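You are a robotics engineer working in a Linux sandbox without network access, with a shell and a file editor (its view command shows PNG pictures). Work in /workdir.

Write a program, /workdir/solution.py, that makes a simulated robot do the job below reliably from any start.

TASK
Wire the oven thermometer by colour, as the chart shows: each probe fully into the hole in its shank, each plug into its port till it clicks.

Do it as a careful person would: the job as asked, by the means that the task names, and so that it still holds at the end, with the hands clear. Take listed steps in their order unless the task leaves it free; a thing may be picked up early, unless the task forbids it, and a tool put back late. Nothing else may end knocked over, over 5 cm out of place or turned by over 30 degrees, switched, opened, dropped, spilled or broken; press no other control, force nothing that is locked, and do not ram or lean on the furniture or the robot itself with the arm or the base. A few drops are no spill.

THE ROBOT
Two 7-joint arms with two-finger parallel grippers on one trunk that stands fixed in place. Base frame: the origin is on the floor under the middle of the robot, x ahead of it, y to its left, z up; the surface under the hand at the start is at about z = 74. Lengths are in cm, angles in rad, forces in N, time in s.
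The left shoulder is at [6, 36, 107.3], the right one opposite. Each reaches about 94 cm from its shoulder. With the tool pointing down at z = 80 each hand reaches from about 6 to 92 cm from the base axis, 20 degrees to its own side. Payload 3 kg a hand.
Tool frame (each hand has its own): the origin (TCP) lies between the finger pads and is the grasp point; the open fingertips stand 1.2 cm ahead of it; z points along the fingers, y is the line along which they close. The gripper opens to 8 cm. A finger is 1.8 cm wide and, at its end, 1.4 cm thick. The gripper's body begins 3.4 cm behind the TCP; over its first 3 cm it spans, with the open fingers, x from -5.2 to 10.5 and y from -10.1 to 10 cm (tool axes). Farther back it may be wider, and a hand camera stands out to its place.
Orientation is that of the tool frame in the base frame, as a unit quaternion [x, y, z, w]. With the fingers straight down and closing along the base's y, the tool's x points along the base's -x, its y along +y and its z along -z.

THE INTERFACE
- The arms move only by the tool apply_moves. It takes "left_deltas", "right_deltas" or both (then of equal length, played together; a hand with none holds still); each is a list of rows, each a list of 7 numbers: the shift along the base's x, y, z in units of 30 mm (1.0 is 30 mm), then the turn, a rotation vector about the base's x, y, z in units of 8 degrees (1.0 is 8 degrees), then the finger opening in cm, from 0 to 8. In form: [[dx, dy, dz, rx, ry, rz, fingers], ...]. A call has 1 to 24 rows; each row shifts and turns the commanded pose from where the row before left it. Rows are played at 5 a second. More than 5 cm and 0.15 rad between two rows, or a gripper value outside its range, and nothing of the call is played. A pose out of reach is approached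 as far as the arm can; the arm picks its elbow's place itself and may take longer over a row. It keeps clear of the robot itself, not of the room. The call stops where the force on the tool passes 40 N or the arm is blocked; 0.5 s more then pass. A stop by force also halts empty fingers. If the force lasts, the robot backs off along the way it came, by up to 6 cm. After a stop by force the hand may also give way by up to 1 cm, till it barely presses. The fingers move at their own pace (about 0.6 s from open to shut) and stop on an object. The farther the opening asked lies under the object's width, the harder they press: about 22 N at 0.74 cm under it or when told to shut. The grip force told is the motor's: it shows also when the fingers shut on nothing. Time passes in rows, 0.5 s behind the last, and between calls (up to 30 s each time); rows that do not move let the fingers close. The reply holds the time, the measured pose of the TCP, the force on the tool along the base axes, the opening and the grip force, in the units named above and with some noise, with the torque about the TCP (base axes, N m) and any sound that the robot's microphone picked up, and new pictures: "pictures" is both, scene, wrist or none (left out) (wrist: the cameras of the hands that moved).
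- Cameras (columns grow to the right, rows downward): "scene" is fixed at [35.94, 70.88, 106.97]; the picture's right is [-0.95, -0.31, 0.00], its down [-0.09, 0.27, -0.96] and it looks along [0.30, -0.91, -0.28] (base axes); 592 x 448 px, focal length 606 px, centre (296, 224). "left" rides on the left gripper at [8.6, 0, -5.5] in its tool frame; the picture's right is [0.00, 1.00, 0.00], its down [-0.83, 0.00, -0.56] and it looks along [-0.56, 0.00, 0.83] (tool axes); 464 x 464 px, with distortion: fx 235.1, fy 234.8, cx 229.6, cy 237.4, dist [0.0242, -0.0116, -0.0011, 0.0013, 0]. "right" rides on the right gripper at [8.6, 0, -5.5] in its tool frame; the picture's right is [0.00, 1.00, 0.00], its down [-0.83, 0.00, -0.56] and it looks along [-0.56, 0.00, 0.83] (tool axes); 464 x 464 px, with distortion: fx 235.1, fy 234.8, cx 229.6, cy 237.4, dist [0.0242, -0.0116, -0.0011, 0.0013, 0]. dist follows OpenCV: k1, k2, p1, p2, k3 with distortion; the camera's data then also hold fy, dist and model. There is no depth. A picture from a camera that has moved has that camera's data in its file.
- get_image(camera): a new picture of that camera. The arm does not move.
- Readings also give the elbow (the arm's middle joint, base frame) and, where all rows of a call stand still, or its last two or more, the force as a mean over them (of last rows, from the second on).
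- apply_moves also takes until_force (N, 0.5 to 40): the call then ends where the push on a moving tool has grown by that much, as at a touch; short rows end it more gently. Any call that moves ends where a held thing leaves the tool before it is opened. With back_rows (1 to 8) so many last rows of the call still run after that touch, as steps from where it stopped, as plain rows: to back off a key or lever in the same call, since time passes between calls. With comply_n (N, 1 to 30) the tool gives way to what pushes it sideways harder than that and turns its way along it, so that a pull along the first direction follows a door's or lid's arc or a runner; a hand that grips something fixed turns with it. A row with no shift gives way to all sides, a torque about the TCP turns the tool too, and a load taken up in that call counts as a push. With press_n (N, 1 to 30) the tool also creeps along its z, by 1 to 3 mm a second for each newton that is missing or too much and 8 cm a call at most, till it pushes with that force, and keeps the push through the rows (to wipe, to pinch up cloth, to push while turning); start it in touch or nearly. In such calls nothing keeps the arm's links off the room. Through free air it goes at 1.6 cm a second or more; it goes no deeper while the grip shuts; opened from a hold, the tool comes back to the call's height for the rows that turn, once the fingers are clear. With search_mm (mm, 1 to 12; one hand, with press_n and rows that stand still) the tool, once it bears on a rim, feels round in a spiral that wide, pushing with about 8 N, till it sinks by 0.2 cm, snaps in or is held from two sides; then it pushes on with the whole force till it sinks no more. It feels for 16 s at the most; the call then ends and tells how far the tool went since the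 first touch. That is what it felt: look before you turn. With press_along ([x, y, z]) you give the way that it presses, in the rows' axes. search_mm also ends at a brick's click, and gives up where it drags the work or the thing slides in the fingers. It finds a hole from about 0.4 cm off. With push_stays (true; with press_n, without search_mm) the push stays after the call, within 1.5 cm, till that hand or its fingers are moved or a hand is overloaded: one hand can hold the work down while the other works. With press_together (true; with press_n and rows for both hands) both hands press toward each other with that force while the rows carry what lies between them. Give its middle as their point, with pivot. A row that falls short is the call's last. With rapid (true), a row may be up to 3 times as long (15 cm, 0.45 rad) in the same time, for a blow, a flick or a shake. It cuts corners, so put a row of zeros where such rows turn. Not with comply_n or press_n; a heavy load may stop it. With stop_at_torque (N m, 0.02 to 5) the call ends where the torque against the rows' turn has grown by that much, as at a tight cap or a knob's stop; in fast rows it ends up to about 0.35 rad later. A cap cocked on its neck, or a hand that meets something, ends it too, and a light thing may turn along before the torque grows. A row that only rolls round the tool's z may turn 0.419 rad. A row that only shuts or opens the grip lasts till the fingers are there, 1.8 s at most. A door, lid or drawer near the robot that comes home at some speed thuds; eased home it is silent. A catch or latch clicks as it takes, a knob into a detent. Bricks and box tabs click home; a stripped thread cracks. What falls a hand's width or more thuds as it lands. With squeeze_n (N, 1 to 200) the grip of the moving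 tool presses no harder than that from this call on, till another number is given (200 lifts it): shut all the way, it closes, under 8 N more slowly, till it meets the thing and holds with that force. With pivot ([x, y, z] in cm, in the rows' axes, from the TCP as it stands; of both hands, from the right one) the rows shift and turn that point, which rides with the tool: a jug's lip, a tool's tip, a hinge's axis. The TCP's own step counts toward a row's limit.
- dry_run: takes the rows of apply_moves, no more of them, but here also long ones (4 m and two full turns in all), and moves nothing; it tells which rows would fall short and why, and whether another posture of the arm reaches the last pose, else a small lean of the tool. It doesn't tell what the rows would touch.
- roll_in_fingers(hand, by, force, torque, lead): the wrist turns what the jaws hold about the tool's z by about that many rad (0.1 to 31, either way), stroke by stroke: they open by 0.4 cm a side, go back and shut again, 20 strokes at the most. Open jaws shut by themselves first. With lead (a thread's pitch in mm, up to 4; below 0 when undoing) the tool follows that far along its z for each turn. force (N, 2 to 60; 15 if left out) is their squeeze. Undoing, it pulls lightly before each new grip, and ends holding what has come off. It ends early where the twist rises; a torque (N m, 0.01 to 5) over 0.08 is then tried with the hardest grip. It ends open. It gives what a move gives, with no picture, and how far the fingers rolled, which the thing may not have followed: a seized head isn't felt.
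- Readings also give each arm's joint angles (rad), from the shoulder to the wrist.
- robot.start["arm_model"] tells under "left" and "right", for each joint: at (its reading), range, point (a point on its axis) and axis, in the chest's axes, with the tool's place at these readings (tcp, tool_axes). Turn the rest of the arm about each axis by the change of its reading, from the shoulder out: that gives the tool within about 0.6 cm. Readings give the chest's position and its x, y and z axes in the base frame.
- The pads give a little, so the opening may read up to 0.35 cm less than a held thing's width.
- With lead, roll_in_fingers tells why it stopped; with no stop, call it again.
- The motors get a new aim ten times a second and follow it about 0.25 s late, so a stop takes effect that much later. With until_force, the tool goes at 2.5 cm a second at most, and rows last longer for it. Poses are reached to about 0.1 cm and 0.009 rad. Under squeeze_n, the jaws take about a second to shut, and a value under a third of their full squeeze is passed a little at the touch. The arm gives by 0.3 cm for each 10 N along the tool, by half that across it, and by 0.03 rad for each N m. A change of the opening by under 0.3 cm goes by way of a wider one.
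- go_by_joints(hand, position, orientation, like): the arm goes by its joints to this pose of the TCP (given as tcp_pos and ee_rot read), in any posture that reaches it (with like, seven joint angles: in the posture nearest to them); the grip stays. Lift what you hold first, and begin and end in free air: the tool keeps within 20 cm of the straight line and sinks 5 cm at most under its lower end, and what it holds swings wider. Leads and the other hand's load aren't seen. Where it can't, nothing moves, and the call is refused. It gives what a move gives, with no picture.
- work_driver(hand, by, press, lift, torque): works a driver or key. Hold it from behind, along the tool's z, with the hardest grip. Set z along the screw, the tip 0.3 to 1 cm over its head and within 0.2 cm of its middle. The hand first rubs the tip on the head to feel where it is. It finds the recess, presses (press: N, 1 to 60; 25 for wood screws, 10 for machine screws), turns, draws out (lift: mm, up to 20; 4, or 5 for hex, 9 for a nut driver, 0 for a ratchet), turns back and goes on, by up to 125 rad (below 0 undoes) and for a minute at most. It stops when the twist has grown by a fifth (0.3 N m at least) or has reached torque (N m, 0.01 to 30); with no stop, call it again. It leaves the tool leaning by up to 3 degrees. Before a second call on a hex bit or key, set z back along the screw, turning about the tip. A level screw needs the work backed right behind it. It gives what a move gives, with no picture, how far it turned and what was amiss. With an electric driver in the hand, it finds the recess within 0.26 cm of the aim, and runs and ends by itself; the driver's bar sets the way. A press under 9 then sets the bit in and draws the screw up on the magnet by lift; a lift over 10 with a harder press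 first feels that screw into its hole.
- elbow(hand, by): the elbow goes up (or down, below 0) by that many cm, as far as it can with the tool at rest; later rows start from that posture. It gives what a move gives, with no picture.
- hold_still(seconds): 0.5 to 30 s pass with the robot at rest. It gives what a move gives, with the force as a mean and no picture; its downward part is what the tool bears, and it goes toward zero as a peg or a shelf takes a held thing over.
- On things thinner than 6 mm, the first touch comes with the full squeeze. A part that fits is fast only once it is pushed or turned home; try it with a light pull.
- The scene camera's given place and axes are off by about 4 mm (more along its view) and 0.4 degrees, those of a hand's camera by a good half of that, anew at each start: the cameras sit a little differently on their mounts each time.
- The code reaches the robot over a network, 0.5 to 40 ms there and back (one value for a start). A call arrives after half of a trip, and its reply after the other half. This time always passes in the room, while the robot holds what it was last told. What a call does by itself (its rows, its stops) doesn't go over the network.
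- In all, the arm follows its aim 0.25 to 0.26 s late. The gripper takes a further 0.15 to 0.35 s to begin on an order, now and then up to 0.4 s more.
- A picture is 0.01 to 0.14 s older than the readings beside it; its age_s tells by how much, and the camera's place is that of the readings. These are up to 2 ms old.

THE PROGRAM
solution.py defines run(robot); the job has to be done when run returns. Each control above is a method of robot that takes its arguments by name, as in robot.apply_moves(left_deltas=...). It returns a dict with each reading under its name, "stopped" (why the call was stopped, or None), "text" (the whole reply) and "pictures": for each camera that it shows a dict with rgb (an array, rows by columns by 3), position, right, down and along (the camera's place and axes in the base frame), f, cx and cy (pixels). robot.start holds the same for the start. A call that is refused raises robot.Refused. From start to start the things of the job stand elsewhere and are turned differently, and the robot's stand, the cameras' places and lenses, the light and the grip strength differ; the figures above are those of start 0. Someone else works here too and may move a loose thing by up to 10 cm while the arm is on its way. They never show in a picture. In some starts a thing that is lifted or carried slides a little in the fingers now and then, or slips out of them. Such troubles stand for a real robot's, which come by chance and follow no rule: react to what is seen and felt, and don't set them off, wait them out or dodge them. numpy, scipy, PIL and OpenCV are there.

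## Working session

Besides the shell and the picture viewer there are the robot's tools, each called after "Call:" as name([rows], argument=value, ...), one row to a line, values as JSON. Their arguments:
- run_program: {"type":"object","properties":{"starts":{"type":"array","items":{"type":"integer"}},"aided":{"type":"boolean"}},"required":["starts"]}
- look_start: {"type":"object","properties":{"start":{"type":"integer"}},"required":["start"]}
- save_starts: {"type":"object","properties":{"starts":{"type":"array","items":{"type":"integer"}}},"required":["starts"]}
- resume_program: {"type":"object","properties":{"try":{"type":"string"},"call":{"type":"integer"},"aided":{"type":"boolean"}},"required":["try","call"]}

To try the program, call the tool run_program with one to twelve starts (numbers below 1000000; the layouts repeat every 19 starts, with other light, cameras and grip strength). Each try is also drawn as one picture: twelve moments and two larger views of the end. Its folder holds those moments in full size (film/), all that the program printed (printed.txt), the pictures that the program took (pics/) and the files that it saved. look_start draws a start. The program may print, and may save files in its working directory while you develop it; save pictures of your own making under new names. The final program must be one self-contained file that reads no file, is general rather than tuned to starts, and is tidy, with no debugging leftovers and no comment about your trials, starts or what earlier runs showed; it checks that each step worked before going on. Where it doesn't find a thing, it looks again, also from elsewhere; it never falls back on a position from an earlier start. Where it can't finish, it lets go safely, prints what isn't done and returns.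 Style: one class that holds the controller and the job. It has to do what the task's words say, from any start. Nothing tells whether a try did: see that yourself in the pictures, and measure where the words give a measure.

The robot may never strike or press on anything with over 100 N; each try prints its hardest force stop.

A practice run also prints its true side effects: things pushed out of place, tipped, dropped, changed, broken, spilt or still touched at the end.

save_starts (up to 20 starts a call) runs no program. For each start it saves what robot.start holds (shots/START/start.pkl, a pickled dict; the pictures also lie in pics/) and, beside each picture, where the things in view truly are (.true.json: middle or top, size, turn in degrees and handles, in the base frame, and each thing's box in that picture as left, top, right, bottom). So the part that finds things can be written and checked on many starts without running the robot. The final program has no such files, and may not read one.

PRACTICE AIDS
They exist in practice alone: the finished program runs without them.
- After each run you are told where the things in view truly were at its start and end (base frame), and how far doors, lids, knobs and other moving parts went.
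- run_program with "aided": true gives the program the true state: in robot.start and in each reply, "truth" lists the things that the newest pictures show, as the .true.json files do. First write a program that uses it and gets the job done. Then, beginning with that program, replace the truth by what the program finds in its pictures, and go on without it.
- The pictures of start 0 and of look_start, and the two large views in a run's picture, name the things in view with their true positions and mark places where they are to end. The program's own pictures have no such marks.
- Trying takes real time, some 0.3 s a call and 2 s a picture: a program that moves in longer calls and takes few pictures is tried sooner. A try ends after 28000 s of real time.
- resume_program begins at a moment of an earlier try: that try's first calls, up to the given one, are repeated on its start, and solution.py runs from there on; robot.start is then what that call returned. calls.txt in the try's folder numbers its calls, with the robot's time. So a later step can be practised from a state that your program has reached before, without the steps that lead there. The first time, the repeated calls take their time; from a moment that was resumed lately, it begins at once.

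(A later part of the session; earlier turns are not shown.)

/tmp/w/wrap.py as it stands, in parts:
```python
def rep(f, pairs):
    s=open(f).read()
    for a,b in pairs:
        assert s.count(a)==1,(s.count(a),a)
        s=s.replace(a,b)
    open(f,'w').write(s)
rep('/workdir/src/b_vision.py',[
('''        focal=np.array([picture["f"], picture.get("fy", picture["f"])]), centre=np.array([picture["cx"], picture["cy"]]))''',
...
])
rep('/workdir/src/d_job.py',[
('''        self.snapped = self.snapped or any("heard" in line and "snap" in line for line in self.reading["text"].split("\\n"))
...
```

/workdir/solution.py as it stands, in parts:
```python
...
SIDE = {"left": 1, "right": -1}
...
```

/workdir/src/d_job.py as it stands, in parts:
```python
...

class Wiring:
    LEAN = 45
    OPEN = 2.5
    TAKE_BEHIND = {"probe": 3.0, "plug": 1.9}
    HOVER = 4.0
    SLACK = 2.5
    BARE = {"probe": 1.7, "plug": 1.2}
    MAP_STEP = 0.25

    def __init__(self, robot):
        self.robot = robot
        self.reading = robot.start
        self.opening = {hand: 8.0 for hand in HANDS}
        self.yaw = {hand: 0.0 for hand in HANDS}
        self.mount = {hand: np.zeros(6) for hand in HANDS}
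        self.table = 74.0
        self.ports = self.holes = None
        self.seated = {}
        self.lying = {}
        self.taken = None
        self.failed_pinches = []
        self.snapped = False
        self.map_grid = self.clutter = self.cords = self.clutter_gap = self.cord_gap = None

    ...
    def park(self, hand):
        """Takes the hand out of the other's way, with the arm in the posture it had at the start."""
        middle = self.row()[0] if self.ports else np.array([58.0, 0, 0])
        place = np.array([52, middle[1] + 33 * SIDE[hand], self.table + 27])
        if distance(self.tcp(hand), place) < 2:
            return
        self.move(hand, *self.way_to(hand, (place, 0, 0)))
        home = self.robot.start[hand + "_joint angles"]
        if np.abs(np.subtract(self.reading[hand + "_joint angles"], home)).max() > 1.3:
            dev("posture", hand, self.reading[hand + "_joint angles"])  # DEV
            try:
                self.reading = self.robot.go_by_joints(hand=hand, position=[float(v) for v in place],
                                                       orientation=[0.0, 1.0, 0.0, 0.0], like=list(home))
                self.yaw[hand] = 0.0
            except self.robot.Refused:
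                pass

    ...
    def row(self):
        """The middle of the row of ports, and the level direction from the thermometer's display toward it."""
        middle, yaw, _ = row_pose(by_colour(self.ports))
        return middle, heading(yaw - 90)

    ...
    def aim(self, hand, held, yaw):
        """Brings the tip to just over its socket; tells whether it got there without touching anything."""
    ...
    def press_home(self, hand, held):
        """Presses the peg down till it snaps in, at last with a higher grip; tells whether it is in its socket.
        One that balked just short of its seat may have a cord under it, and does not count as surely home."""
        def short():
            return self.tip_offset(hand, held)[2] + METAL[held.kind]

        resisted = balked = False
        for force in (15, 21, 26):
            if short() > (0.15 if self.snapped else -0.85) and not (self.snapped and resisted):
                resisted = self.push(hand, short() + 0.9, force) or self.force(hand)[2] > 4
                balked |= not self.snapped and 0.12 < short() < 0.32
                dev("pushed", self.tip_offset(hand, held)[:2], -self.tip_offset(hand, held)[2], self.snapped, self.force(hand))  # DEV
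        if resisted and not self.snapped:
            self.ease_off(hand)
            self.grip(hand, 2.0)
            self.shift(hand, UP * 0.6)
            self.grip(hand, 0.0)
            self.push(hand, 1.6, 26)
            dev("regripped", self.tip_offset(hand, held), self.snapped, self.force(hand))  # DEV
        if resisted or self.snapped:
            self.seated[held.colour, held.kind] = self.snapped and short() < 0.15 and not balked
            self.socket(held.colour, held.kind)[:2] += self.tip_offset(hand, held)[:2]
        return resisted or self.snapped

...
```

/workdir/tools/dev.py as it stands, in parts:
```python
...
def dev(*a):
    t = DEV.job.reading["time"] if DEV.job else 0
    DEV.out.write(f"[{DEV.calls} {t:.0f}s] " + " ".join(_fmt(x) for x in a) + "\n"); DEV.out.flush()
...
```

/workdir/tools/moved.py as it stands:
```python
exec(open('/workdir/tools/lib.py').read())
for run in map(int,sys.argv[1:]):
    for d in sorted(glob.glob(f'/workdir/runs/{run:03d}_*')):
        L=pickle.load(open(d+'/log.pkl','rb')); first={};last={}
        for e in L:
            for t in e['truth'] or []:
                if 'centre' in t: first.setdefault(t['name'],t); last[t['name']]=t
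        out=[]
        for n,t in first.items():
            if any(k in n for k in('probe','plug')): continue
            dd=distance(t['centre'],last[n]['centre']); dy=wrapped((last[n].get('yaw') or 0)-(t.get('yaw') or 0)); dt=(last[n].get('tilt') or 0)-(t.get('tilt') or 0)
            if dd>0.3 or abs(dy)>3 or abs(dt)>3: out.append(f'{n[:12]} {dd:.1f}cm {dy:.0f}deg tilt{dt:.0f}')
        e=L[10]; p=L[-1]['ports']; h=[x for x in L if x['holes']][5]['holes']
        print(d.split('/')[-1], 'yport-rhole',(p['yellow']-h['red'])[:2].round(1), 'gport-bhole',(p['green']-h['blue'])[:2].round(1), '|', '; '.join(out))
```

Call:
run_program(starts=[212,213,214,215,216,217,218,219], aided=true)

```text
start 212: the program ran to its end; ended at 607 s after 346 calls; force stops 0; side effects: none; picture: runs/031_start212/film.png
truly, at the start (base frame, cm): red probe lead middle [68.5, 28.4, 74.3]; red plug middle [55.9, 36.1, 74.6], turned 66.0 degrees; red probe middle [55.9, 31.6, 74.6], turned 70.0 degrees; yellow probe lead middle [59.4, 24.2, 74.3]; yellow plug middle [44.9, 21.9, 74.6], turned 105.0 degrees; yellow probe middle [47.5, 18.5, 74.6], turned 106.0 degrees; green probe lead middle [64.2, -4.0, 77.5]; green plug middle [52.1, -10.5, 74.6], turned 126.0 degrees; green probe middle [55.7, -12.8, 74.6], turned 126.0 degrees; blue probe lead middle [58.7, -22.9, 74.2]; blue plug middle [44.4, -26.5, 74.6], turned 111.0 degrees; blue probe middle [47.3, -29.6, 74.6], turned 111.0 degrees; blue-tied lamb shank middle [73.7, -10.5, 77.2], turned -5.0 degrees; red-tied lamb shank middle [75.3, 9.8, 77.2], turned -5.0 degrees; oven thermometer middle [58.1, 1.0, 75.6], turned -85.0 degrees; green-tied lamb shank middle [74.2, -3.7, 77.2], turned -5.0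 degrees
truly, at the end (base frame, cm): red probe lead middle [64.7, 8.1, 80.6]; red plug middle [59.6, 6.0, 78.3], turned -154.0 degrees; red probe middle [72.2, 10.1, 80.6], turned 86.0 degrees; yellow probe lead middle [68.3, 7.2, 80.8]; yellow plug middle [59.9, 2.9, 78.3], turned 28.0 degrees; yellow probe middle [71.5, 3.2, 80.6], turned -73.0 degrees; green probe lead middle [68.5, 1.5, 80.9]; green plug middle [60.2, -0.2, 78.3], turned 151.0 degrees; green probe middle [71.0, -3.6, 80.6], turned 90.0 degrees; blue probe lead middle [68.6, -12.1, 79.9]; blue plug middle [60.4, -3.3, 78.3], turned 62.0 degrees; blue probe middle [70.7, -10.3, 80.6], turned 64.0 degrees; red tomato half middle [58.5, 45.3, 75.7], turned 90.0 degrees; yellow tomato half middle [65.1, 45.3, 75.7], turned 90.0 degrees; goat cheese round middle [71.8, 45.3, 75.7], turned -120.0 degrees; slate board middle [68.5, 48.7, 74.3], turned -90.0 degrees
Done: all four probes and plugs are in.

start 213: the program ran to its end; ended at 642 s after 366 calls; force stops 0; side effects: none; picture: runs/031_start213/film.png
truly, at the start (base frame, cm): red probe lead middle [73.7, 31.7, 74.2]; red plug middle [59.1, 32.3, 74.6], turned 92.0 degrees; red probe middle [61.0, 28.4, 74.6], turned 108.0 degrees; yellow probe lead middle [64.8, 23.5, 74.2]; yellow plug middle [51.0, 18.5, 74.6], turned 118.0 degrees; yellow probe middle [54.2, 15.7, 74.6], turned 118.0 degrees; green probe lead middle [55.2, -20.3, 74.2]; green plug middle [43.1, -11.9, 74.6], turned 62.0 degrees; green probe middle [42.7, -16.1, 74.6], turned 62.0 degrees; blue probe lead middle [55.4, -35.1, 74.2]; blue plug middle [42.5, -27.9, 74.6], turned 68.0 degrees; blue probe middle [42.5, -32.2, 74.6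], turned 68.0 degrees; red-tied lamb shank middle [69.3, 11.3, 77.2], turned 0.0 degrees; red tomato half middle [53.5, 45.3, 75.7], turned 90.0 degrees; oven thermometer middle [54.6, -1.6, 75.6], turned -90.0 degrees; blue-tied lamb shank middle [69.3, -9.1, 77.2], turned 0.0 degrees
truly, at the end (base frame, cm): red probe lead middle [65.7, 10.9, 81.1]; red plug middle [56.3, 3.0, 78.4], turned -152.0 degrees; red probe middle [66.2, 11.1, 80.6], turned 85.0 degrees; yellow probe lead middle [64.7, 8.8, 83.1]; yellow plug middle [56.3, 0.0, 78.3], turned -59.0 degrees; yellow probe middle [66.2, 4.4, 80.6], turned 112.0 degrees; green probe lead middle [65.0, -8.3, 82.4]; green plug middle [56.4, -3.1, 78.3], turned 62.0 degrees; green probe middle [66.1, -2.4, 80.6], turned 74.0 degrees; blue probe lead middle [65.1, -11.6, 79.8]; blue plug middle [56.3, -6.3, 78.3], turned -22.0 degrees; blue probe middle [66.1, -9.2, 80.6], turned 70.0 degrees; red tomato half middle [53.5, 45.3, 75.7], turned 90.0 degrees; yellow tomato half middle [60.1, 45.3, 75.7], turned 90.0 degrees; slate board middle [63.5, 48.7, 74.3], turned -90.0 degrees; green tea towel middle [38.8, -54.1, 76.0], its own corners [[39.5, -39.9, 74.1], [31.2, -53.8, 74.1], [48.3, -62.8, 74.1], [42.0, -46.0, 74.3]], 23% lying open
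Done: all four probes and plugs are in.

start 214: the program ran to its end; ended at 660 s after 382 calls; force stops 0; side effects: none; picture: runs/031_start214/film.png
truly, at the start (base frame, cm): red probe lead middle [69.0, 34.6, 74.2]; red plug middle [54.3, 32.4, 74.6], turned 122.0 degrees; red probe middle [57.8, 29.8, 74.6], turned 122.0 degrees; yellow probe lead middle [61.5, 19.4, 74.2]; yellow plug middle [48.7, 24.5, 74.6], turned 59.0 degrees; yellow probe middle [48.1, 20.2, 74.6], turned 59.0 degrees; green probe lead middle [64.7, -19.2, 74.3]; green plug middle [50.2, -16.1, 74.6], turned 89.0 degrees; green probe middle [51.8, -20.2, 74.6], turned 89.0 degrees; blue probe lead middle [63.7, -20.9, 74.3]; blue plug middle [50.6, -27.0, 74.6], turned 109.0 degrees; blue probe middle [53.6, -29.6, 74.6], turned 123.0 degrees; blue-tied lamb shank middle [69.7, -8.3, 77.2], turned 1.0 degrees; green-tied lamb shank middle [69.6, -1.5, 77.2], turned 1.0 degrees; oven thermometer middle [54.4, -0.4, 75.6], turned -86.0 degrees; roasting tin middle [69.2, 1.8, 75.4], turned -89.0 degrees
truly, at the end (base frame, cm): red probe lead middle [64.4, 13.0, 80.4]; red plug middle [55.8, 4.3, 78.3], turned 19.0 degrees; red probe middle [66.3, 11.9, 80.6], turned 94.0 degrees; yellow probe lead middle [62.9, 5.6, 82.8]; yellow plug middle [56.0, 1.2, 78.3], turned -145.0 degrees; yellow probe middle [66.3, 5.0, 80.6], turned 113.0 degrees; green probe lead middle [65.5, -8.5, 81.3]; green plug middle [56.2, -1.9, 78.3], turned -24.0 degrees; green probe middle [66.4, -1.7, 80.6], turned 95.0 degrees; blue probe lead middle [66.1, -10.8, 80.6]; blue plug middle [56.4, -5.0, 78.3], turned 153.0 degrees; blue probe middle [66.5, -8.5, 80.6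], turned 79.0 degrees; red tomato half middle [53.5, 45.3, 75.7], turned 90.0 degrees; yellow tomato half middle [60.1, 45.3, 75.7], turned 90.0 degrees; goat cheese round middle [66.8, 45.3, 75.7], turned -120.0 degrees; yellow tomato half middle [53.5, 52.1, 75.7], turned 90.0 degrees
Done: all four probes and plugs are in.

start 215: the program ran to its end; ended at 616 s after 351 calls; force stops 0; side effects: none; picture: runs/031_start215/film.png
truly, at the start (base frame, cm): red probe lead middle [67.9, 28.3, 74.2]; red plug middle [53.2, 26.0, 74.6], turned 120.0 degrees; red probe middle [56.6, 23.2, 74.6], turned 120.0 degrees; yellow probe lead middle [64.3, 9.2, 74.2]; yellow plug middle [51.6, 9.8, 74.6], turned 68.0 degrees; yellow probe middle [51.6, 5.5, 74.6], turned 68.0 degrees; green probe lead middle [65.2, -27.9, 74.4]; green plug middle [51.9, -22.7, 74.6], turned 71.0 degrees; green probe middle [52.1, -27.0, 74.6], turned 71.0 degrees; blue probe lead middle [75.2, -29.3, 74.2]; blue plug middle [61.1, -27.4, 74.6], turned 122.0 degrees; blue probe middle [64.6, -30.0, 74.6], turned 122.0 degrees; red tomato half middle [63.5, 40.3, 75.7], turned 90.0 degrees; yellow tomato half middle [70.1, 40.3, 75.7], turned 90.0 degrees; red-tied lamb shank middle [80.0, 4.9, 77.2], turned -2.0 degrees; goat cheese round middle [76.8, 40.3, 75.7], turned -120.0 degrees
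truly, at the end (base frame, cm): red probe lead middle [74.2, 7.9, 80.1]; red plug middle [65.0, 0.3, 78.3], turned -34.0 degrees; red probe middle [76.8, 4.9, 80.6], turned 106.0 degrees; yellow probe lead middle [72.3, 4.1, 80.1]; yellow plug middle [64.9, -2.8, 78.3], turned 30.0 degrees; yellow probe middle [76.7, -1.9, 80.6], turned 111.0 degrees; green probe lead middle [73.7, -12.0, 80.9]; green plug middle [64.8, -5.9, 78.3], turned 60.0 degrees; green probe middle [76.5, -8.6, 80.6], turned 3.0 degrees; blue probe lead middle [71.3, -17.1, 80.4]; blue plug middle [64.7, -9.0, 78.3], turned 153.0 degrees; blue probe middle [76.3, -15.4, 80.6], turned 69.0 degrees; red tomato half middle [63.5, 40.3, 75.7], turned 90.0 degrees; yellow tomato half middle [70.1, 40.3, 75.7], turned 90.0 degrees; green tea towel middle [48.8, -59.1, 76.0], its own corners [[49.5, -44.9, 74.1], [41.2, -58.7, 74.1], [58.4, -67.7, 74.1], [52.0, -51.0, 74.3]], 23% lying open; goat cheese round middle [76.8, 40.3, 75.7], turned -120.0 degrees
Done: all four probes and plugs are in.

start 216: the program ran to its end; ended at 675 s after 384 calls; force stops 0; side effects: none; picture: runs/031_start216/film.png
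truly, at the start (base frame, cm): red probe lead middle [61.9, 24.0, 74.2]; red plug middle [47.0, 23.2, 74.6], turned 114.0 degrees; red probe middle [50.1, 20.2, 74.6], turned 114.0 degrees; yellow probe lead middle [59.6, 5.7, 74.2]; yellow plug middle [48.3, 5.8, 74.6], turned 61.0 degrees; yellow probe middle [47.7, 1.6, 74.6], turned 61.0 degrees; green probe lead middle [66.2, -28.0, 74.2]; green plug middle [51.6, -26.4, 74.6], turned 91.0 degrees; green probe middle [53.2, -30.4, 74.6], turned 91.0 degrees; blue probe lead middle [72.2, -37.3, 74.2]; blue plug middle [57.5, -38.3, 74.6], turned 101.0 degrees; blue probe middle [59.8, -41.9, 74.6], turned 101.0 degrees; red-tied lamb shank middle [68.6, 1.4, 77.2], turned 3.0 degrees; yellow tomato half middle [60.1, 35.3, 75.7], turned 90.0 degrees; goat cheese round middle [66.8, 35.3, 75.7], turned -120.0 degrees; red tomato half middle [53.5, 35.3, 75.7], turned 90.0 degrees
truly, at the end (base frame, cm): red probe lead middle [63.3, 3.0, 80.2]; red plug middle [54.8, -6.3, 78.3], turned -151.0 degrees; red probe middle [65.2, 1.2, 80.6], turned 102.0 degrees; yellow probe lead middle [59.2, -2.0, 80.1]; yellow plug middle [54.8, -9.4, 78.3], turned 28.0 degrees; yellow probe middle [65.8, -5.6, 80.6], turned 115.0 degrees; green probe lead middle [64.4, -17.1, 82.3]; green plug middle [54.7, -12.5, 78.4], turned 60.0 degrees; green probe middle [66.1, -12.4, 80.6], turned 97.0 degrees; blue probe lead middle [65.3, -18.9, 80.8]; blue plug middle [54.7, -15.6, 78.3], turned -112.0 degrees; blue probe middle [66.5, -19.0, 80.6], turned 96.0 degrees; red tomato half middle [53.5, 35.3, 75.7], turned 90.0 degrees; yellow tomato half middle [60.1, 35.3, 75.7], turned 90.0 degrees; goat cheese round middle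 [66.8, 35.3, 75.7], turned -120.0 degrees; red tomato half middle [60.1, 42.1, 75.7], turned 90.0 degrees
Not done: the blue probe is in, but may not be fully home.

start 217: the program ran to its end; ended at 686 s after 388 calls; force stops 0; side effects: none; picture: runs/031_start217/film.png
truly, at the start (base frame, cm): red probe lead middle [59.7, 35.0, 74.2]; red plug middle [44.9, 33.8, 74.6], turned 116.0 degrees; red probe middle [48.1, 30.9, 74.6], turned 116.0 degrees; yellow probe lead middle [61.7, 22.7, 74.2]; yellow plug middle [47.0, 22.5, 74.6], turned 98.0 degrees; yellow probe middle [49.1, 18.8, 74.6], turned 98.0 degrees; green probe lead middle [57.0, -14.0, 74.2]; green plug middle [43.9, -7.3, 74.6], turned 89.0 degrees; green probe middle [45.4, -11.4, 74.6], turned 88.0 degrees; blue probe lead middle [57.4, -29.7, 74.2]; blue plug middle [44.6, -22.3, 74.6], turned 67.0 degrees; blue probe middle [44.6, -26.6, 74.6], turned 67.0 degrees; oven thermometer middle [52.4, 2.7, 75.6], turned -88.0 degrees; red-tied lamb shank middle [67.6, 10.8, 77.2], turned 1.0 degrees; yellow-tied lamb shank middle [67.7, 4.0, 77.2], turned 1.0 degrees; blue-tied lamb shank middle [68.0, -9.6, 77.2], turned 1.0 degrees
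truly, at the end (base frame, cm): red probe lead middle [64.3, 12.9, 80.0]; red plug middle [53.6, 7.7, 78.3], turned 26.0 degrees; red probe middle [64.4, 10.6, 80.6], turned 101.0 degrees; yellow probe lead middle [65.3, 6.6, 80.9]; yellow plug middle [53.7, 4.6, 78.3], turned -152.0 degrees; yellow probe middle [64.5, 3.8, 80.6], turned 114.0 degrees; green probe lead middle [62.0, -6.7, 81.7]; green plug middle [53.8, 1.4, 78.3], turned 122.0 degrees; green probe middle [64.7, -2.9, 80.6], turned 97.0 degrees; blue probe lead middle [62.8, -11.3, 80.3]; blue plug middle [53.8, -1.7, 78.3], turned 61.0 degrees; blue probe middle [64.8, -9.8, 80.6], turned 46.0 degrees; red tomato half middle [53.5, 45.3, 75.7], turned 90.0 degrees; yellow tomato half middle [60.1, 45.3, 75.7], turned 90.0 degrees; goat cheese round middle [66.8, 45.3, 75.7], turned -120.0 degrees; slate board middle [63.5, 48.7, 74.3], turned -90.0 degrees
Done: all four probes and plugs are in.

start 218: the program ran to its end; ended at 692 s after 394 calls; force stops 0; side effects: none; picture: runs/031_start218/film.png
truly, at the start (base frame, cm): red probe lead middle [76.8, 25.2, 74.2]; red plug middle [62.0, 25.5, 74.6], turned 96.0 degrees; red probe middle [64.1, 21.6, 74.6], turned 96.0 degrees; yellow probe lead middle [66.6, 13.4, 74.2]; yellow plug middle [53.7, 17.1, 74.6], turned 61.0 degrees; yellow probe middle [53.2, 12.9, 74.6], turned 61.0 degrees; green probe lead middle [59.4, -18.5, 74.3]; green plug middle [46.9, -14.0, 74.6], turned 120.0 degrees; green probe middle [50.3, -16.7, 74.6], turned 120.0 degrees; blue probe lead middle [60.9, -37.6, 74.2]; blue plug middle [48.8, -29.9, 74.6], turned 55.0 degrees; blue probe middle [47.8, -34.1, 74.6], turned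 55.0 degrees; blue-tied lamb shank middle [69.2, -13.9, 77.2], turned 1.0 degrees; oven thermometer middle [53.0, -3.3, 75.6], turned -87.0 degrees; green-tied lamb shank middle [69.1, -7.1, 77.2], turned 1.0 degrees; red-tied lamb shank middle [68.8, 6.5, 77.2], turned 1.0 degrees
truly, at the end (base frame, cm): red probe lead middle [65.1, 7.9, 80.5]; red plug middle [54.5, 1.3, 78.3], turned -2.0 degrees; red probe middle [65.5, 6.5, 80.6], turned 87.0 degrees; yellow probe lead middle [60.9, 4.1, 79.5]; yellow plug middle [54.6, -1.8, 78.3], turned -62.0 degrees; yellow probe middle [65.8, -0.3, 80.6], turned 115.0 degrees; green probe lead middle [62.6, -11.4, 81.5]; green plug middle [54.8, -4.9, 78.4], turned 153.0 degrees; green probe middle [65.8, -7.2, 80.6], turned 96.0 degrees; blue probe lead middle [64.8, -15.0, 80.3]; blue plug middle [54.9, -8.0, 78.3], turned 63.0 degrees; blue probe middle [66.0, -14.0, 80.6], turned 73.0 degrees; yellow tomato half middle [60.1, 40.3, 75.7], turned 90.0 degrees; goat cheese round middle [66.8, 40.3, 75.7], turned -120.0 degrees; slate board middle [63.5, 43.7, 74.3], turned -90.0 degrees; green tea towel middle [38.8, -59.1, 76.0], its own corners [[39.5, -44.9, 74.1], [31.2, -58.7, 74.1], [48.4, -67.7, 74.1], [42.0, -51.0, 74.3]], 23% lying open
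Done: all four probes and plugs are in.

start 219: the program ran to its end; ended at 585 s after 327 calls; force stops 0; side effects: none; picture: runs/031_start219/film.png
truly, at the start (base frame, cm): red probe lead middle [60.3, 32.9, 74.2]; red plug middle [47.5, 40.2, 74.6], turned 67.0 degrees; red probe middle [47.5, 35.9, 74.6], turned 67.0 degrees; yellow probe lead middle [59.3, 24.2, 74.3]; yellow plug middle [46.0, 24.2, 74.6], turned 89.0 degrees; yellow probe middle [47.6, 20.1, 74.6], turned 89.0 degrees; green probe lead middle [62.7, -5.2, 74.2]; green plug middle [48.0, -5.8, 74.6], turned 116.0 degrees; green probe middle [51.2, -8.7, 74.6], turned 116.0 degrees; blue probe lead middle [63.0, -13.3, 74.2]; blue plug middle [48.3, -14.2, 74.6], turned 101.0 degrees; blue probe middle [50.6, -17.8, 74.6], turned 101.0 degrees; red tomato half middle [58.5, 55.3, 75.7], turned 90.0 degrees; yellow tomato half middle [65.1, 55.3, 75.7], turned 90.0 degrees; goat cheese round middle [71.8, 55.3, 75.7], turned -120.0 degrees; red-tied lamb shank middle [75.4, 20.8, 77.2], turned -5.0 degrees
truly, at the end (base frame, cm): red probe lead middle [69.7, 19.5, 80.2]; red plug middle [59.9, 15.6, 78.3], turned -66.0 degrees; red probe middle [72.2, 21.0, 80.6], turned 23.0 degrees; yellow probe lead middle [70.4, 18.4, 80.3]; yellow plug middle [59.9, 12.5, 78.3], turned 28.0 degrees; yellow probe middle [71.6, 14.2, 80.6], turned 102.0 degrees; green probe lead middle [68.1, 2.9, 84.0]; green plug middle [59.8, 9.4, 78.3], turned 62.0 degrees; green probe middle [70.9, 7.4, 80.6], turned 88.0 degrees; blue probe lead middle [68.9, -1.4, 80.1]; blue plug middle [59.8, 6.2, 78.3], turned -29.0 degrees; blue probe middle [70.3, 0.7, 80.6], turned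 62.0 degrees; red tomato half middle [58.5, 55.3, 75.7], turned 90.0 degrees; yellow tomato half middle [65.1, 55.3, 75.7], turned 90.0 degrees; green tea towel middle [43.8, -44.1, 76.0], its own corners [[44.5, -29.9, 74.1], [36.2, -43.8, 74.1], [53.3, -52.8, 74.1], [47.0, -36.0, 74.3]], 23% lying open; slate board middle [68.5, 58.7, 74.3], turned -90.0 degrees
Done: all four probes and plugs are in.
```

```bash
cd /workdir; for d in runs/031_*; do echo "== $d"; grep -E "DROP|HEARD|STOP|MOVED|mistaken|take failed|no plan|False False|True False" $d/dev.txt | cut -c1-150; done; python3 tools/moved.py 31 | cut -d'|' -f2; python3 tools/brief.py 31 216 100 | sed -n 3,8p | cut -c1-700
```

```text
== runs/031_start212
[69 129s] DROP left 13 22 [48.27 13.23 91.11]
[70 129s] HEARD (heard: thud)
[73 136s] RESULT yellow probe False False
[204 365s] DROP left 8 21 [52.21 16.38 85.16]
[208 372s] RESULT yellow plug False False
== runs/031_start213
[175 320s] DROP right 16 22 [ 44.53 -11.19  91.18]
[176 320s] HEARD (heard: thud)
[179 326s] RESULT green probe False False
[335 587s] DROP right 5 21 [ 42.57 -24.33  85.08]
[336 587s] HEARD (heard: thud)
[339 593s] RESULT blue plug False False
== runs/031_start214
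[185 328s] DROP right 12 22 [ 47.46 -15.28  91.14]
[186 328s] HEARD (heard: thud)
[189 334s] RESULT green probe False False
[277 482s] DROP left 2 22 [54.98 31.92 81.29]
[281 488s] RESULT red plug False False
== runs/031_start215
[157 284s] DROP right 18 22 [ 58.22 -20.19  91.1 ]
[158 284s] HEARD (heard: thud)
[161 290s] RESULT green probe False False
[246 440s] DROP left 19 21 [63.08  4.04 84.89]
[250 446s] RESULT red plug False False
== runs/031_start216
[53 98s] DROP left 5 22 [48.05 15.56 87.23]
[54 98s] HEARD (heard: thud)
[57 104s] RESULT red probe False False
[193 337s] RESULT blue probe True False
[219 378s] DROP right 3 22 [ 46.02 -32.69  83.22]
[220 378s] HEARD (heard: thud)
[223 384s] RESULT green probe False False
== runs/031_start217
[139 251s] DROP right 7 22 [ 41.59 -15.88  90.99]
[140 251s] HEARD (heard: thud)
[143 258s] RESULT blue probe False False
[274 482s] DROP left 8 22 [45.84 25.38 85.03]
[275 482s] HEARD (heard: thud)
[278 488s] RESULT red plug False False
== runs/031_start218
[100 176s] DROP left 5 22 [40.92 21.03 87.2 ]
[104 183s] RESULT yellow probe False False
[289 513s] DROP left 4 21 [57.99 21.83 85.09]
[293 519s] RESULT red plug False False
== runs/031_start219
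[41 82s] DROP left 21 22 [64.8  31.83 91.13]
[42 82s] HEARD (heard: thud)
[45 88s] RESULT red probe False False
[235 426s] DROP left 6 21 [52.82 36.58 85.19]
[236 426s] HEARD (heard: thud)
[239 432s] RESULT red plug False False
 
 
 blue-tied la 0.2cm 5deg tilt0
 
 red-tied lam 0.4cm 3deg tilt0
 oven thermom 0.5cm -1deg tilt0; blue-tied la 0.1cm 4deg tilt0
 
 
 33:rr 0.92 reloc1.14 L2 45:rr 0.99 took1.16 C17/13/13 <[53 98s] DROP left 5 22 [48.05 15.56 87.23]> <[54 98s] HEARD (heard: thud)> <[55 101s] stopped left ([64.5   0.94 90.62] 12.99 44.62) [48.04 15.55 87.26] the held thing left the> 104s] FAILED  False False
 63:rr 0.97 took1.15 C17/13/13 W29/90/6 fit0.61/0.58/0.64 p+0.1b3.02 T- sock0.86/0.09 aim0.09 met0.25 C17/13/0 W29/90/6 fit0.64/0.58/0.74 p+0.4b3.01 T- sock0.85/0.05 aim0.03 met1.30 push(0.09,3.67,3N) e2 173s] 
 105:yr 0.89 reloc1.14 L2 117:yr 0.96 took1.15 C17/26/19 W29/78/4 fit0.65/0.54/1.15 p+1.0b3.03 T- sock0.86/0.07 aim0.04 met1.33 push(0.08,3.69,0N) e2 247s] 
 depth 153:br 0.67 reloc1.11 L2 165:br 0.83 took1.12 C17/7/13 W29/102/6 fit0.66/0.26/1.84 p+1.3b2.95 T-2.2 sock0.92/0.04 aim0.03 met1.31 <[183 325s] short right ([ 65.53 -19.22  81.98] 7.32 46.12) ([ 65.56 -19.25  84.08] 7.35 45.99) (0.73> push(0.07,2.40,4N) <[184 327s] short right ([ 65.56 -19.25  81.98] 7.35 45.99) ([ 65.65 -19.14  83.09] 7.27 45.35) (0.64> push(0.10,3.40,3N) <[185 329s] short right ([ 65.65 -19.14  81.99] 7.27 45.35) ([ 65.67 -19.07  82.91] 7.09 45.52) (0.68> push(0.21,3.58,15N) e16 e7 e6 337s] FAILED e True False
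 199:gr 0.93 reloc1.14 L2 211:gr 0.98 took1.16 C17/9/19 <[219 378s] DROP right 3 22 [ 46.02 -32.69  83.22]> <[220 378s] HEARD (heard: thud)> <[221 381s] stopped right ([ 65.17 -12.6   90.47] 8.52 44.92) [ 46.   -32.7   83.24] the held thing l> 384s] FAILED  False False
 229:gr 0.95 took1.15 C17/9/19 W29/102/6 fit0.70/0.58/0.88 p+0.1b2.91 T- sock0.89/0.06 aim0.02 met1.31 push(0.04,3.57,1N) e1 435s] 
```

```bash
cd /workdir; cat > /tmp/w/miss.py <<'E'
import glob,re,collections,numpy as np
S=collections.defaultdict(list)
for d in sorted(sum((glob.glob(f'/workdir/runs/{r:03d}_*') for r in (28,29,30,31)),[])):
    first=True
    for l in open(d+'/dev.txt'):
        w=l.split()
        if len(w)<3: continue
        k=w[2]; n=[float(x) for x in re.findall(r'-?\d+\.?\d*',l.split('] ',1)[-1])]
        if k=='found': col,kind=w[3],w[4]; first=True
        elif k=='carry': yaw=n[1]
        elif k=='watch': turn=abs(n[1])
        elif k=='fitheld': fit=n
        elif k=='aimed': aim=n
        elif k=='met':
            if kind=='probe': S[col,turn].append((n[2]<0.9,first,fit[2],*fit[3:6],*(fit[6:9] if len(fit)>8 else [np.nan]*3),aim[0],aim[1]))
            first=False
for k,v in sorted(S.items()):
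    v=np.array(v,float); f=v[v[:,1]>0]
    print(k,'first tries',len(f),'miss',int(f[:,0].sum()),'| later',len(v)-len(f),int(v[v[:,1]==0,0].sum()),'| pitch %.1f±%.1f'%(f[:,2].mean(),f[:,2].std()),'tipchange',f[:,3:6].mean(0).round(2),'err',np.nanmean(f[:,6:9],0).round(2),np.nanstd(f[:,6:9],0).round(2))
E
python3 /tmp/w/miss.py 2>/dev/null
```

```text
('blue', 78.0) first tries 24 miss 3 | later 4 1 | pitch 1.6±1.1 tipchange [-0.1  -0.02  0.06] err [ 0.04 -0.01  0.03] [0.05 0.04 0.08]
('blue', 90.0) first tries 7 miss 0 | later 0 0 | pitch 0.8±0.4 tipchange [-0.02 -0.03  0.05] err [0.02 0.03 0.03] [0.05 0.02 0.05]
('blue', 102.0) first tries 13 miss 0 | later 0 0 | pitch 1.7±0.3 tipchange [-0.09  0.01  0.06] err [ 0.02 -0.    0.02] [0.04 0.04 0.03]
('green', 102.0) first tries 44 miss 9 | later 9 0 | pitch 0.6±1.2 tipchange [-0.01 -0.    0.06] err [0.03 0.01 0.01] [0.05 0.04 0.05]
('red', 78.0) first tries 10 miss 3 | later 4 1 | pitch 2.6±2.4 tipchange [-0.13 -0.    0.01] err [ 0.05 -0.01 -0.03] [0.07 0.02 0.03]
('red', 90.0) first tries 8 miss 1 | later 1 0 | pitch 0.7±0.5 tipchange [-0.05  0.03 -0.  ] err [ 0.01  0.05 -0.05] [0.05 0.04 0.07]
('red', 102.0) first tries 26 miss 0 | later 0 0 | pitch 1.2±0.8 tipchange [-0.05  0.04 -0.01] err [ 0.04 -0.01 -0.02] [0.06 0.04 0.07]
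('yellow', 78.0) first tries 45 miss 16 | later 22 8 | pitch 1.2±1.7 tipchange [-0.02  0.03 -0.  ] err [ 0.08  0.04 -0.02] [0.06 0.04 0.06]
```

```bash
cd /workdir && cat > /tmp/w/miss2.py <<'E'
import glob,re,collections,numpy as np
np.set_printoptions(precision=3,suppress=True,linewidth=160)
R=[]
for d in sorted(sum((glob.glob(f'/workdir/runs/{r:03d}_*') for r in (27,28,29,30,31)),[])):
    for l in open(d+'/dev.txt'):
        w=l.split()
        if len(w)<3: continue
        k=w[2]; n=[float(x) for x in re.findall(r'-?\d+\.?\d*',l.split('] ',1)[-1])]
        if k=='found': col,kind=w[3],w[4]; first=True
        elif k=='carry': yaw=n[1]
        elif k=='watch': turn=abs(n[1])
        elif k=='fitheld': fit=n
        elif k=='socket': sock=n
        elif k=='aimed': aim=n
        elif k=='met':
            if kind=='probe' and len(fit)>5: R.append((col,turn,n[2]<0.9,first,yaw,fit[2],aim[0],aim[1],n[0],n[1],n[2],sock[1],sock[2],*(fit[6:8] if len(fit)>8 else [np.nan]*2),*n[3:6]))
            first=False
for key in (('yellow',78),('green',102),('red',78),('blue',78)):
    v=np.array([r[2:] for r in R if r[:2]==key],float)
    for m in (0,1):
        f=v[v[:,0]==m]
        print(key,'miss' if m else 'hit ',len(f),'yaw %.0f pitch %.1f±%.1f'%(f[:,2].mean(),f[:,3].mean(),f[:,3].std()),'aim',f[:,4:6].mean(0),'met',f[:,6:9].mean(0),'sock',f[:,9:11].mean(0),'err',np.nanmean(f[:,11:13],0),'F',f[:,13:16].mean(0).round(1))
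E
python3 /tmp/w/miss2.py 2>/dev/null
```

```text
('yellow', 78) hit  53 yaw 21 pitch 1.6±1.2 aim [-0.015  0.001] met [-0.02  -0.002  1.341] sock [-0.005  0.001] err [0.065 0.039] F [-0.4  0.1  1.2]
('yellow', 78) miss 29 yaw 21 pitch 0.4±2.7 aim [0.008 0.003] met [ 0.003 -0.02   0.126] sock [-0.003 -0.004] err [0.119 0.06 ] F [-0.4  0.   0.8]
('green', 102) hit  56 yaw 4 pitch 0.6±1.2 aim [ 0.003 -0.015] met [-0.002 -0.009  1.347] sock [-0.003  0.011] err [0.029 0.007] F [-0.1 -0.1  1.2]
('green', 102) miss 17 yaw 4 pitch 0.7±2.1 aim [-0.003 -0.02 ] met [-0.018 -0.009  0.124] sock [-0.     0.019] err [-0.003  0.011] F [-0.2  0.   0.6]
('red', 78) hit  10 yaw 21 pitch -0.2±3.0 aim [0.015 0.008] met [-0.03   0.027  1.364] sock [-0.001 -0.008] err [ 0.052 -0.012] F [ 0.2 -0.6  1.2]
('red', 78) miss 4 yaw 19 pitch 4.2±3.1 aim [ 0.052 -0.005] met [ 0.02 -0.01  0.13] sock [ 0.013 -0.028] err [nan nan] F [-0.  -0.2  0.5]
('blue', 78) hit  24 yaw -25 pitch 1.4±1.1 aim [ 0.016 -0.02 ] met [ 0.005 -0.021  1.332] sock [0.001 0.014] err [ 0.043 -0.013] F [-0.2 -0.1  1.4]
('blue', 78) miss 4 yaw -24 pitch 1.2±1.7 aim [0.028 0.018] met [-0.008  0.012  0.135] sock [0.02  0.025] err [0.017 0.012] F [-0.6  0.   0.4]
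```

```bash
cd /workdir && cat > /tmp/w/t2.py <<'E'
exec(open('/tmp/w/wrap.py').read().split("rep('/workdir")[0])
rep('/workdir/src/d_job.py',[
('''        middle = self.row()[0] if self.ports else np.array([58.0, 0, 0])
        place = np.array([52, middle[1] + 33 * SIDE[hand], self.table + 27])
''','''        middle = self.row()[0][1] if self.ports else 0.0
        place = np.array([52, middle + 33 * SIDE[hand], self.table + 27])
'''),
('''        One that balked just short of its seat may have a cord under it, and does not count as surely home."""''',
'''        One that slides in lightly and then balks just short of its seat may have a cord under it, and does not count
        as surely home."""'''),
('''        for force in (15, 21, 26):
''','''        for attempt, force in enumerate((15, 21, 26)):
'''),
('''                balked |= not self.snapped and 0.12 < short() < 0.32
''','''                balked |= attempt == 0 and not self.snapped and 0.12 < short() < 0.32
'''),
('''class Wiring:
    LEAN = 45
''','''class Wiring:
    """Moves the hands, keeps track of what lies where, and does the job."""

    LEAN = 45
'''),
('''        self.ports = self.holes = None
        self.seated = {}
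        self.lying = {}
        self.taken = None
''','''        self.ports = self.holes = None  # by colour: the middle of the socket's mouth
        self.seated = {}  # by colour and kind: whether the peg in that socket is surely home
        self.lying = {}  # by colour and kind: the loose peg as last seen
        self.taken = None  # the peg in the fingers, as it lay before
'''),
('''    LEAN = 45
    OPEN = 2.5
    TAKE_BEHIND = {"probe": 3.0, "plug": 1.9}
    HOVER = 4.0
    SLACK = 2.5
    BARE = {"probe": 1.7, "plug": 1.2}
''','''    LEAN = 45
    OPEN = 2.5  # the opening with which the fingers come down around a peg
    TAKE_BEHIND = {"probe": 3.0, "plug": 1.9}  # how far behind its shoulder a peg is taken
    HOVER = 4.0  # the tip's height over the socket while the cameras look
    SLACK = 2.5  # how far a standing probe's cord may be drawn
    BARE = {"probe": 1.7, "plug": 1.2}  # how far around a socket no other cord may lie
'''),
])
E
python3 /tmp/w/t2.py && tools/build.sh final && awk 'length>120' solution.py | wc -l; grep -nE "dev|DEV|open\(|pickle|truth|print\(" solution.py; grep -nE "^\s*#|  # " solution.py; python3 - <<'E'
import ast
t=ast.parse(open('/workdir/solution.py').read())
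# blocks left empty or odd by stripping would have failed to compile; list bare expression statements that are not calls or docstrings
for n in ast.walk(t):
    if isinstance(n,ast.Expr) and not isinstance(n.value,(ast.Call,ast.Constant)): print('odd',n.lineno)
E
cp -r src /tmp/w/src_032; cp solution.py /tmp/w/final_032.py
```

```text
1539 solution.py
0
1516:        print("Not done: " + "; ".join(faults) + "." if faults else "Done: all four probes and plugs are in.")
1520:            print("Not done: the thermometer and the shanks were not found; nothing was wired.")
1530:            print("The robot refused a move:", refusal)
24:# A peg is placed by its shoulder (where the metal meets the grip) and by the way that its tip points.
36:# The hand camera's place and its axes (right, down, along) in the tool frame.
41:# ---------------------------------------------------------------------------------------------------- geometry
84:# ------------------------------------------------------------------------------------------------------ pictures
167:# ---------------------------------------------------------------------------------------------- ports and holes
292:# ---------------------------------------------------------------------------------------------------------- pegs
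464:# --------------------------------------------------------------------------------------------------- calibration
507:# ----------------------------------------------------------------------------------------------------- the hand
565:# ------------------------------------------------------------------------------------------------------- the job
571:    OPEN = 2.5  # the opening with which the fingers come down around a peg
572:    TAKE_BEHIND = {"probe": 3.0, "plug": 1.9}  # how far behind its shoulder a peg is taken
573:    HOVER = 4.0  # the tip's height over the socket while the cameras look
574:    SLACK = 2.5  # how far a standing probe's cord may be drawn
575:    BARE = {"probe": 1.7, "plug": 1.2}  # how far around a socket no other cord may lie
585:        self.ports = self.holes = None  # by colour: the middle of the socket's mouth
586:        self.seated = {}  # by colour and kind: whether the peg in that socket is surely home
587:        self.lying = {}  # by colour and kind: the loose peg as last seen
588:        self.taken = None  # the peg in the fingers, as it lay before
593:    # ------------------------------------------------------------------------------------------------ moving
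702:    # ----------------------------------------------------------------------------------------------- looking
949:    # ---------------------------------------------------------------------------------------------- planning
1073:    # ---------------------------------------------------------------------------------------------- handling
1227:    # -------------------------------------------------------------------------------------------- setting in
1461:    # ------------------------------------------------------------------------------------------ the whole job
```

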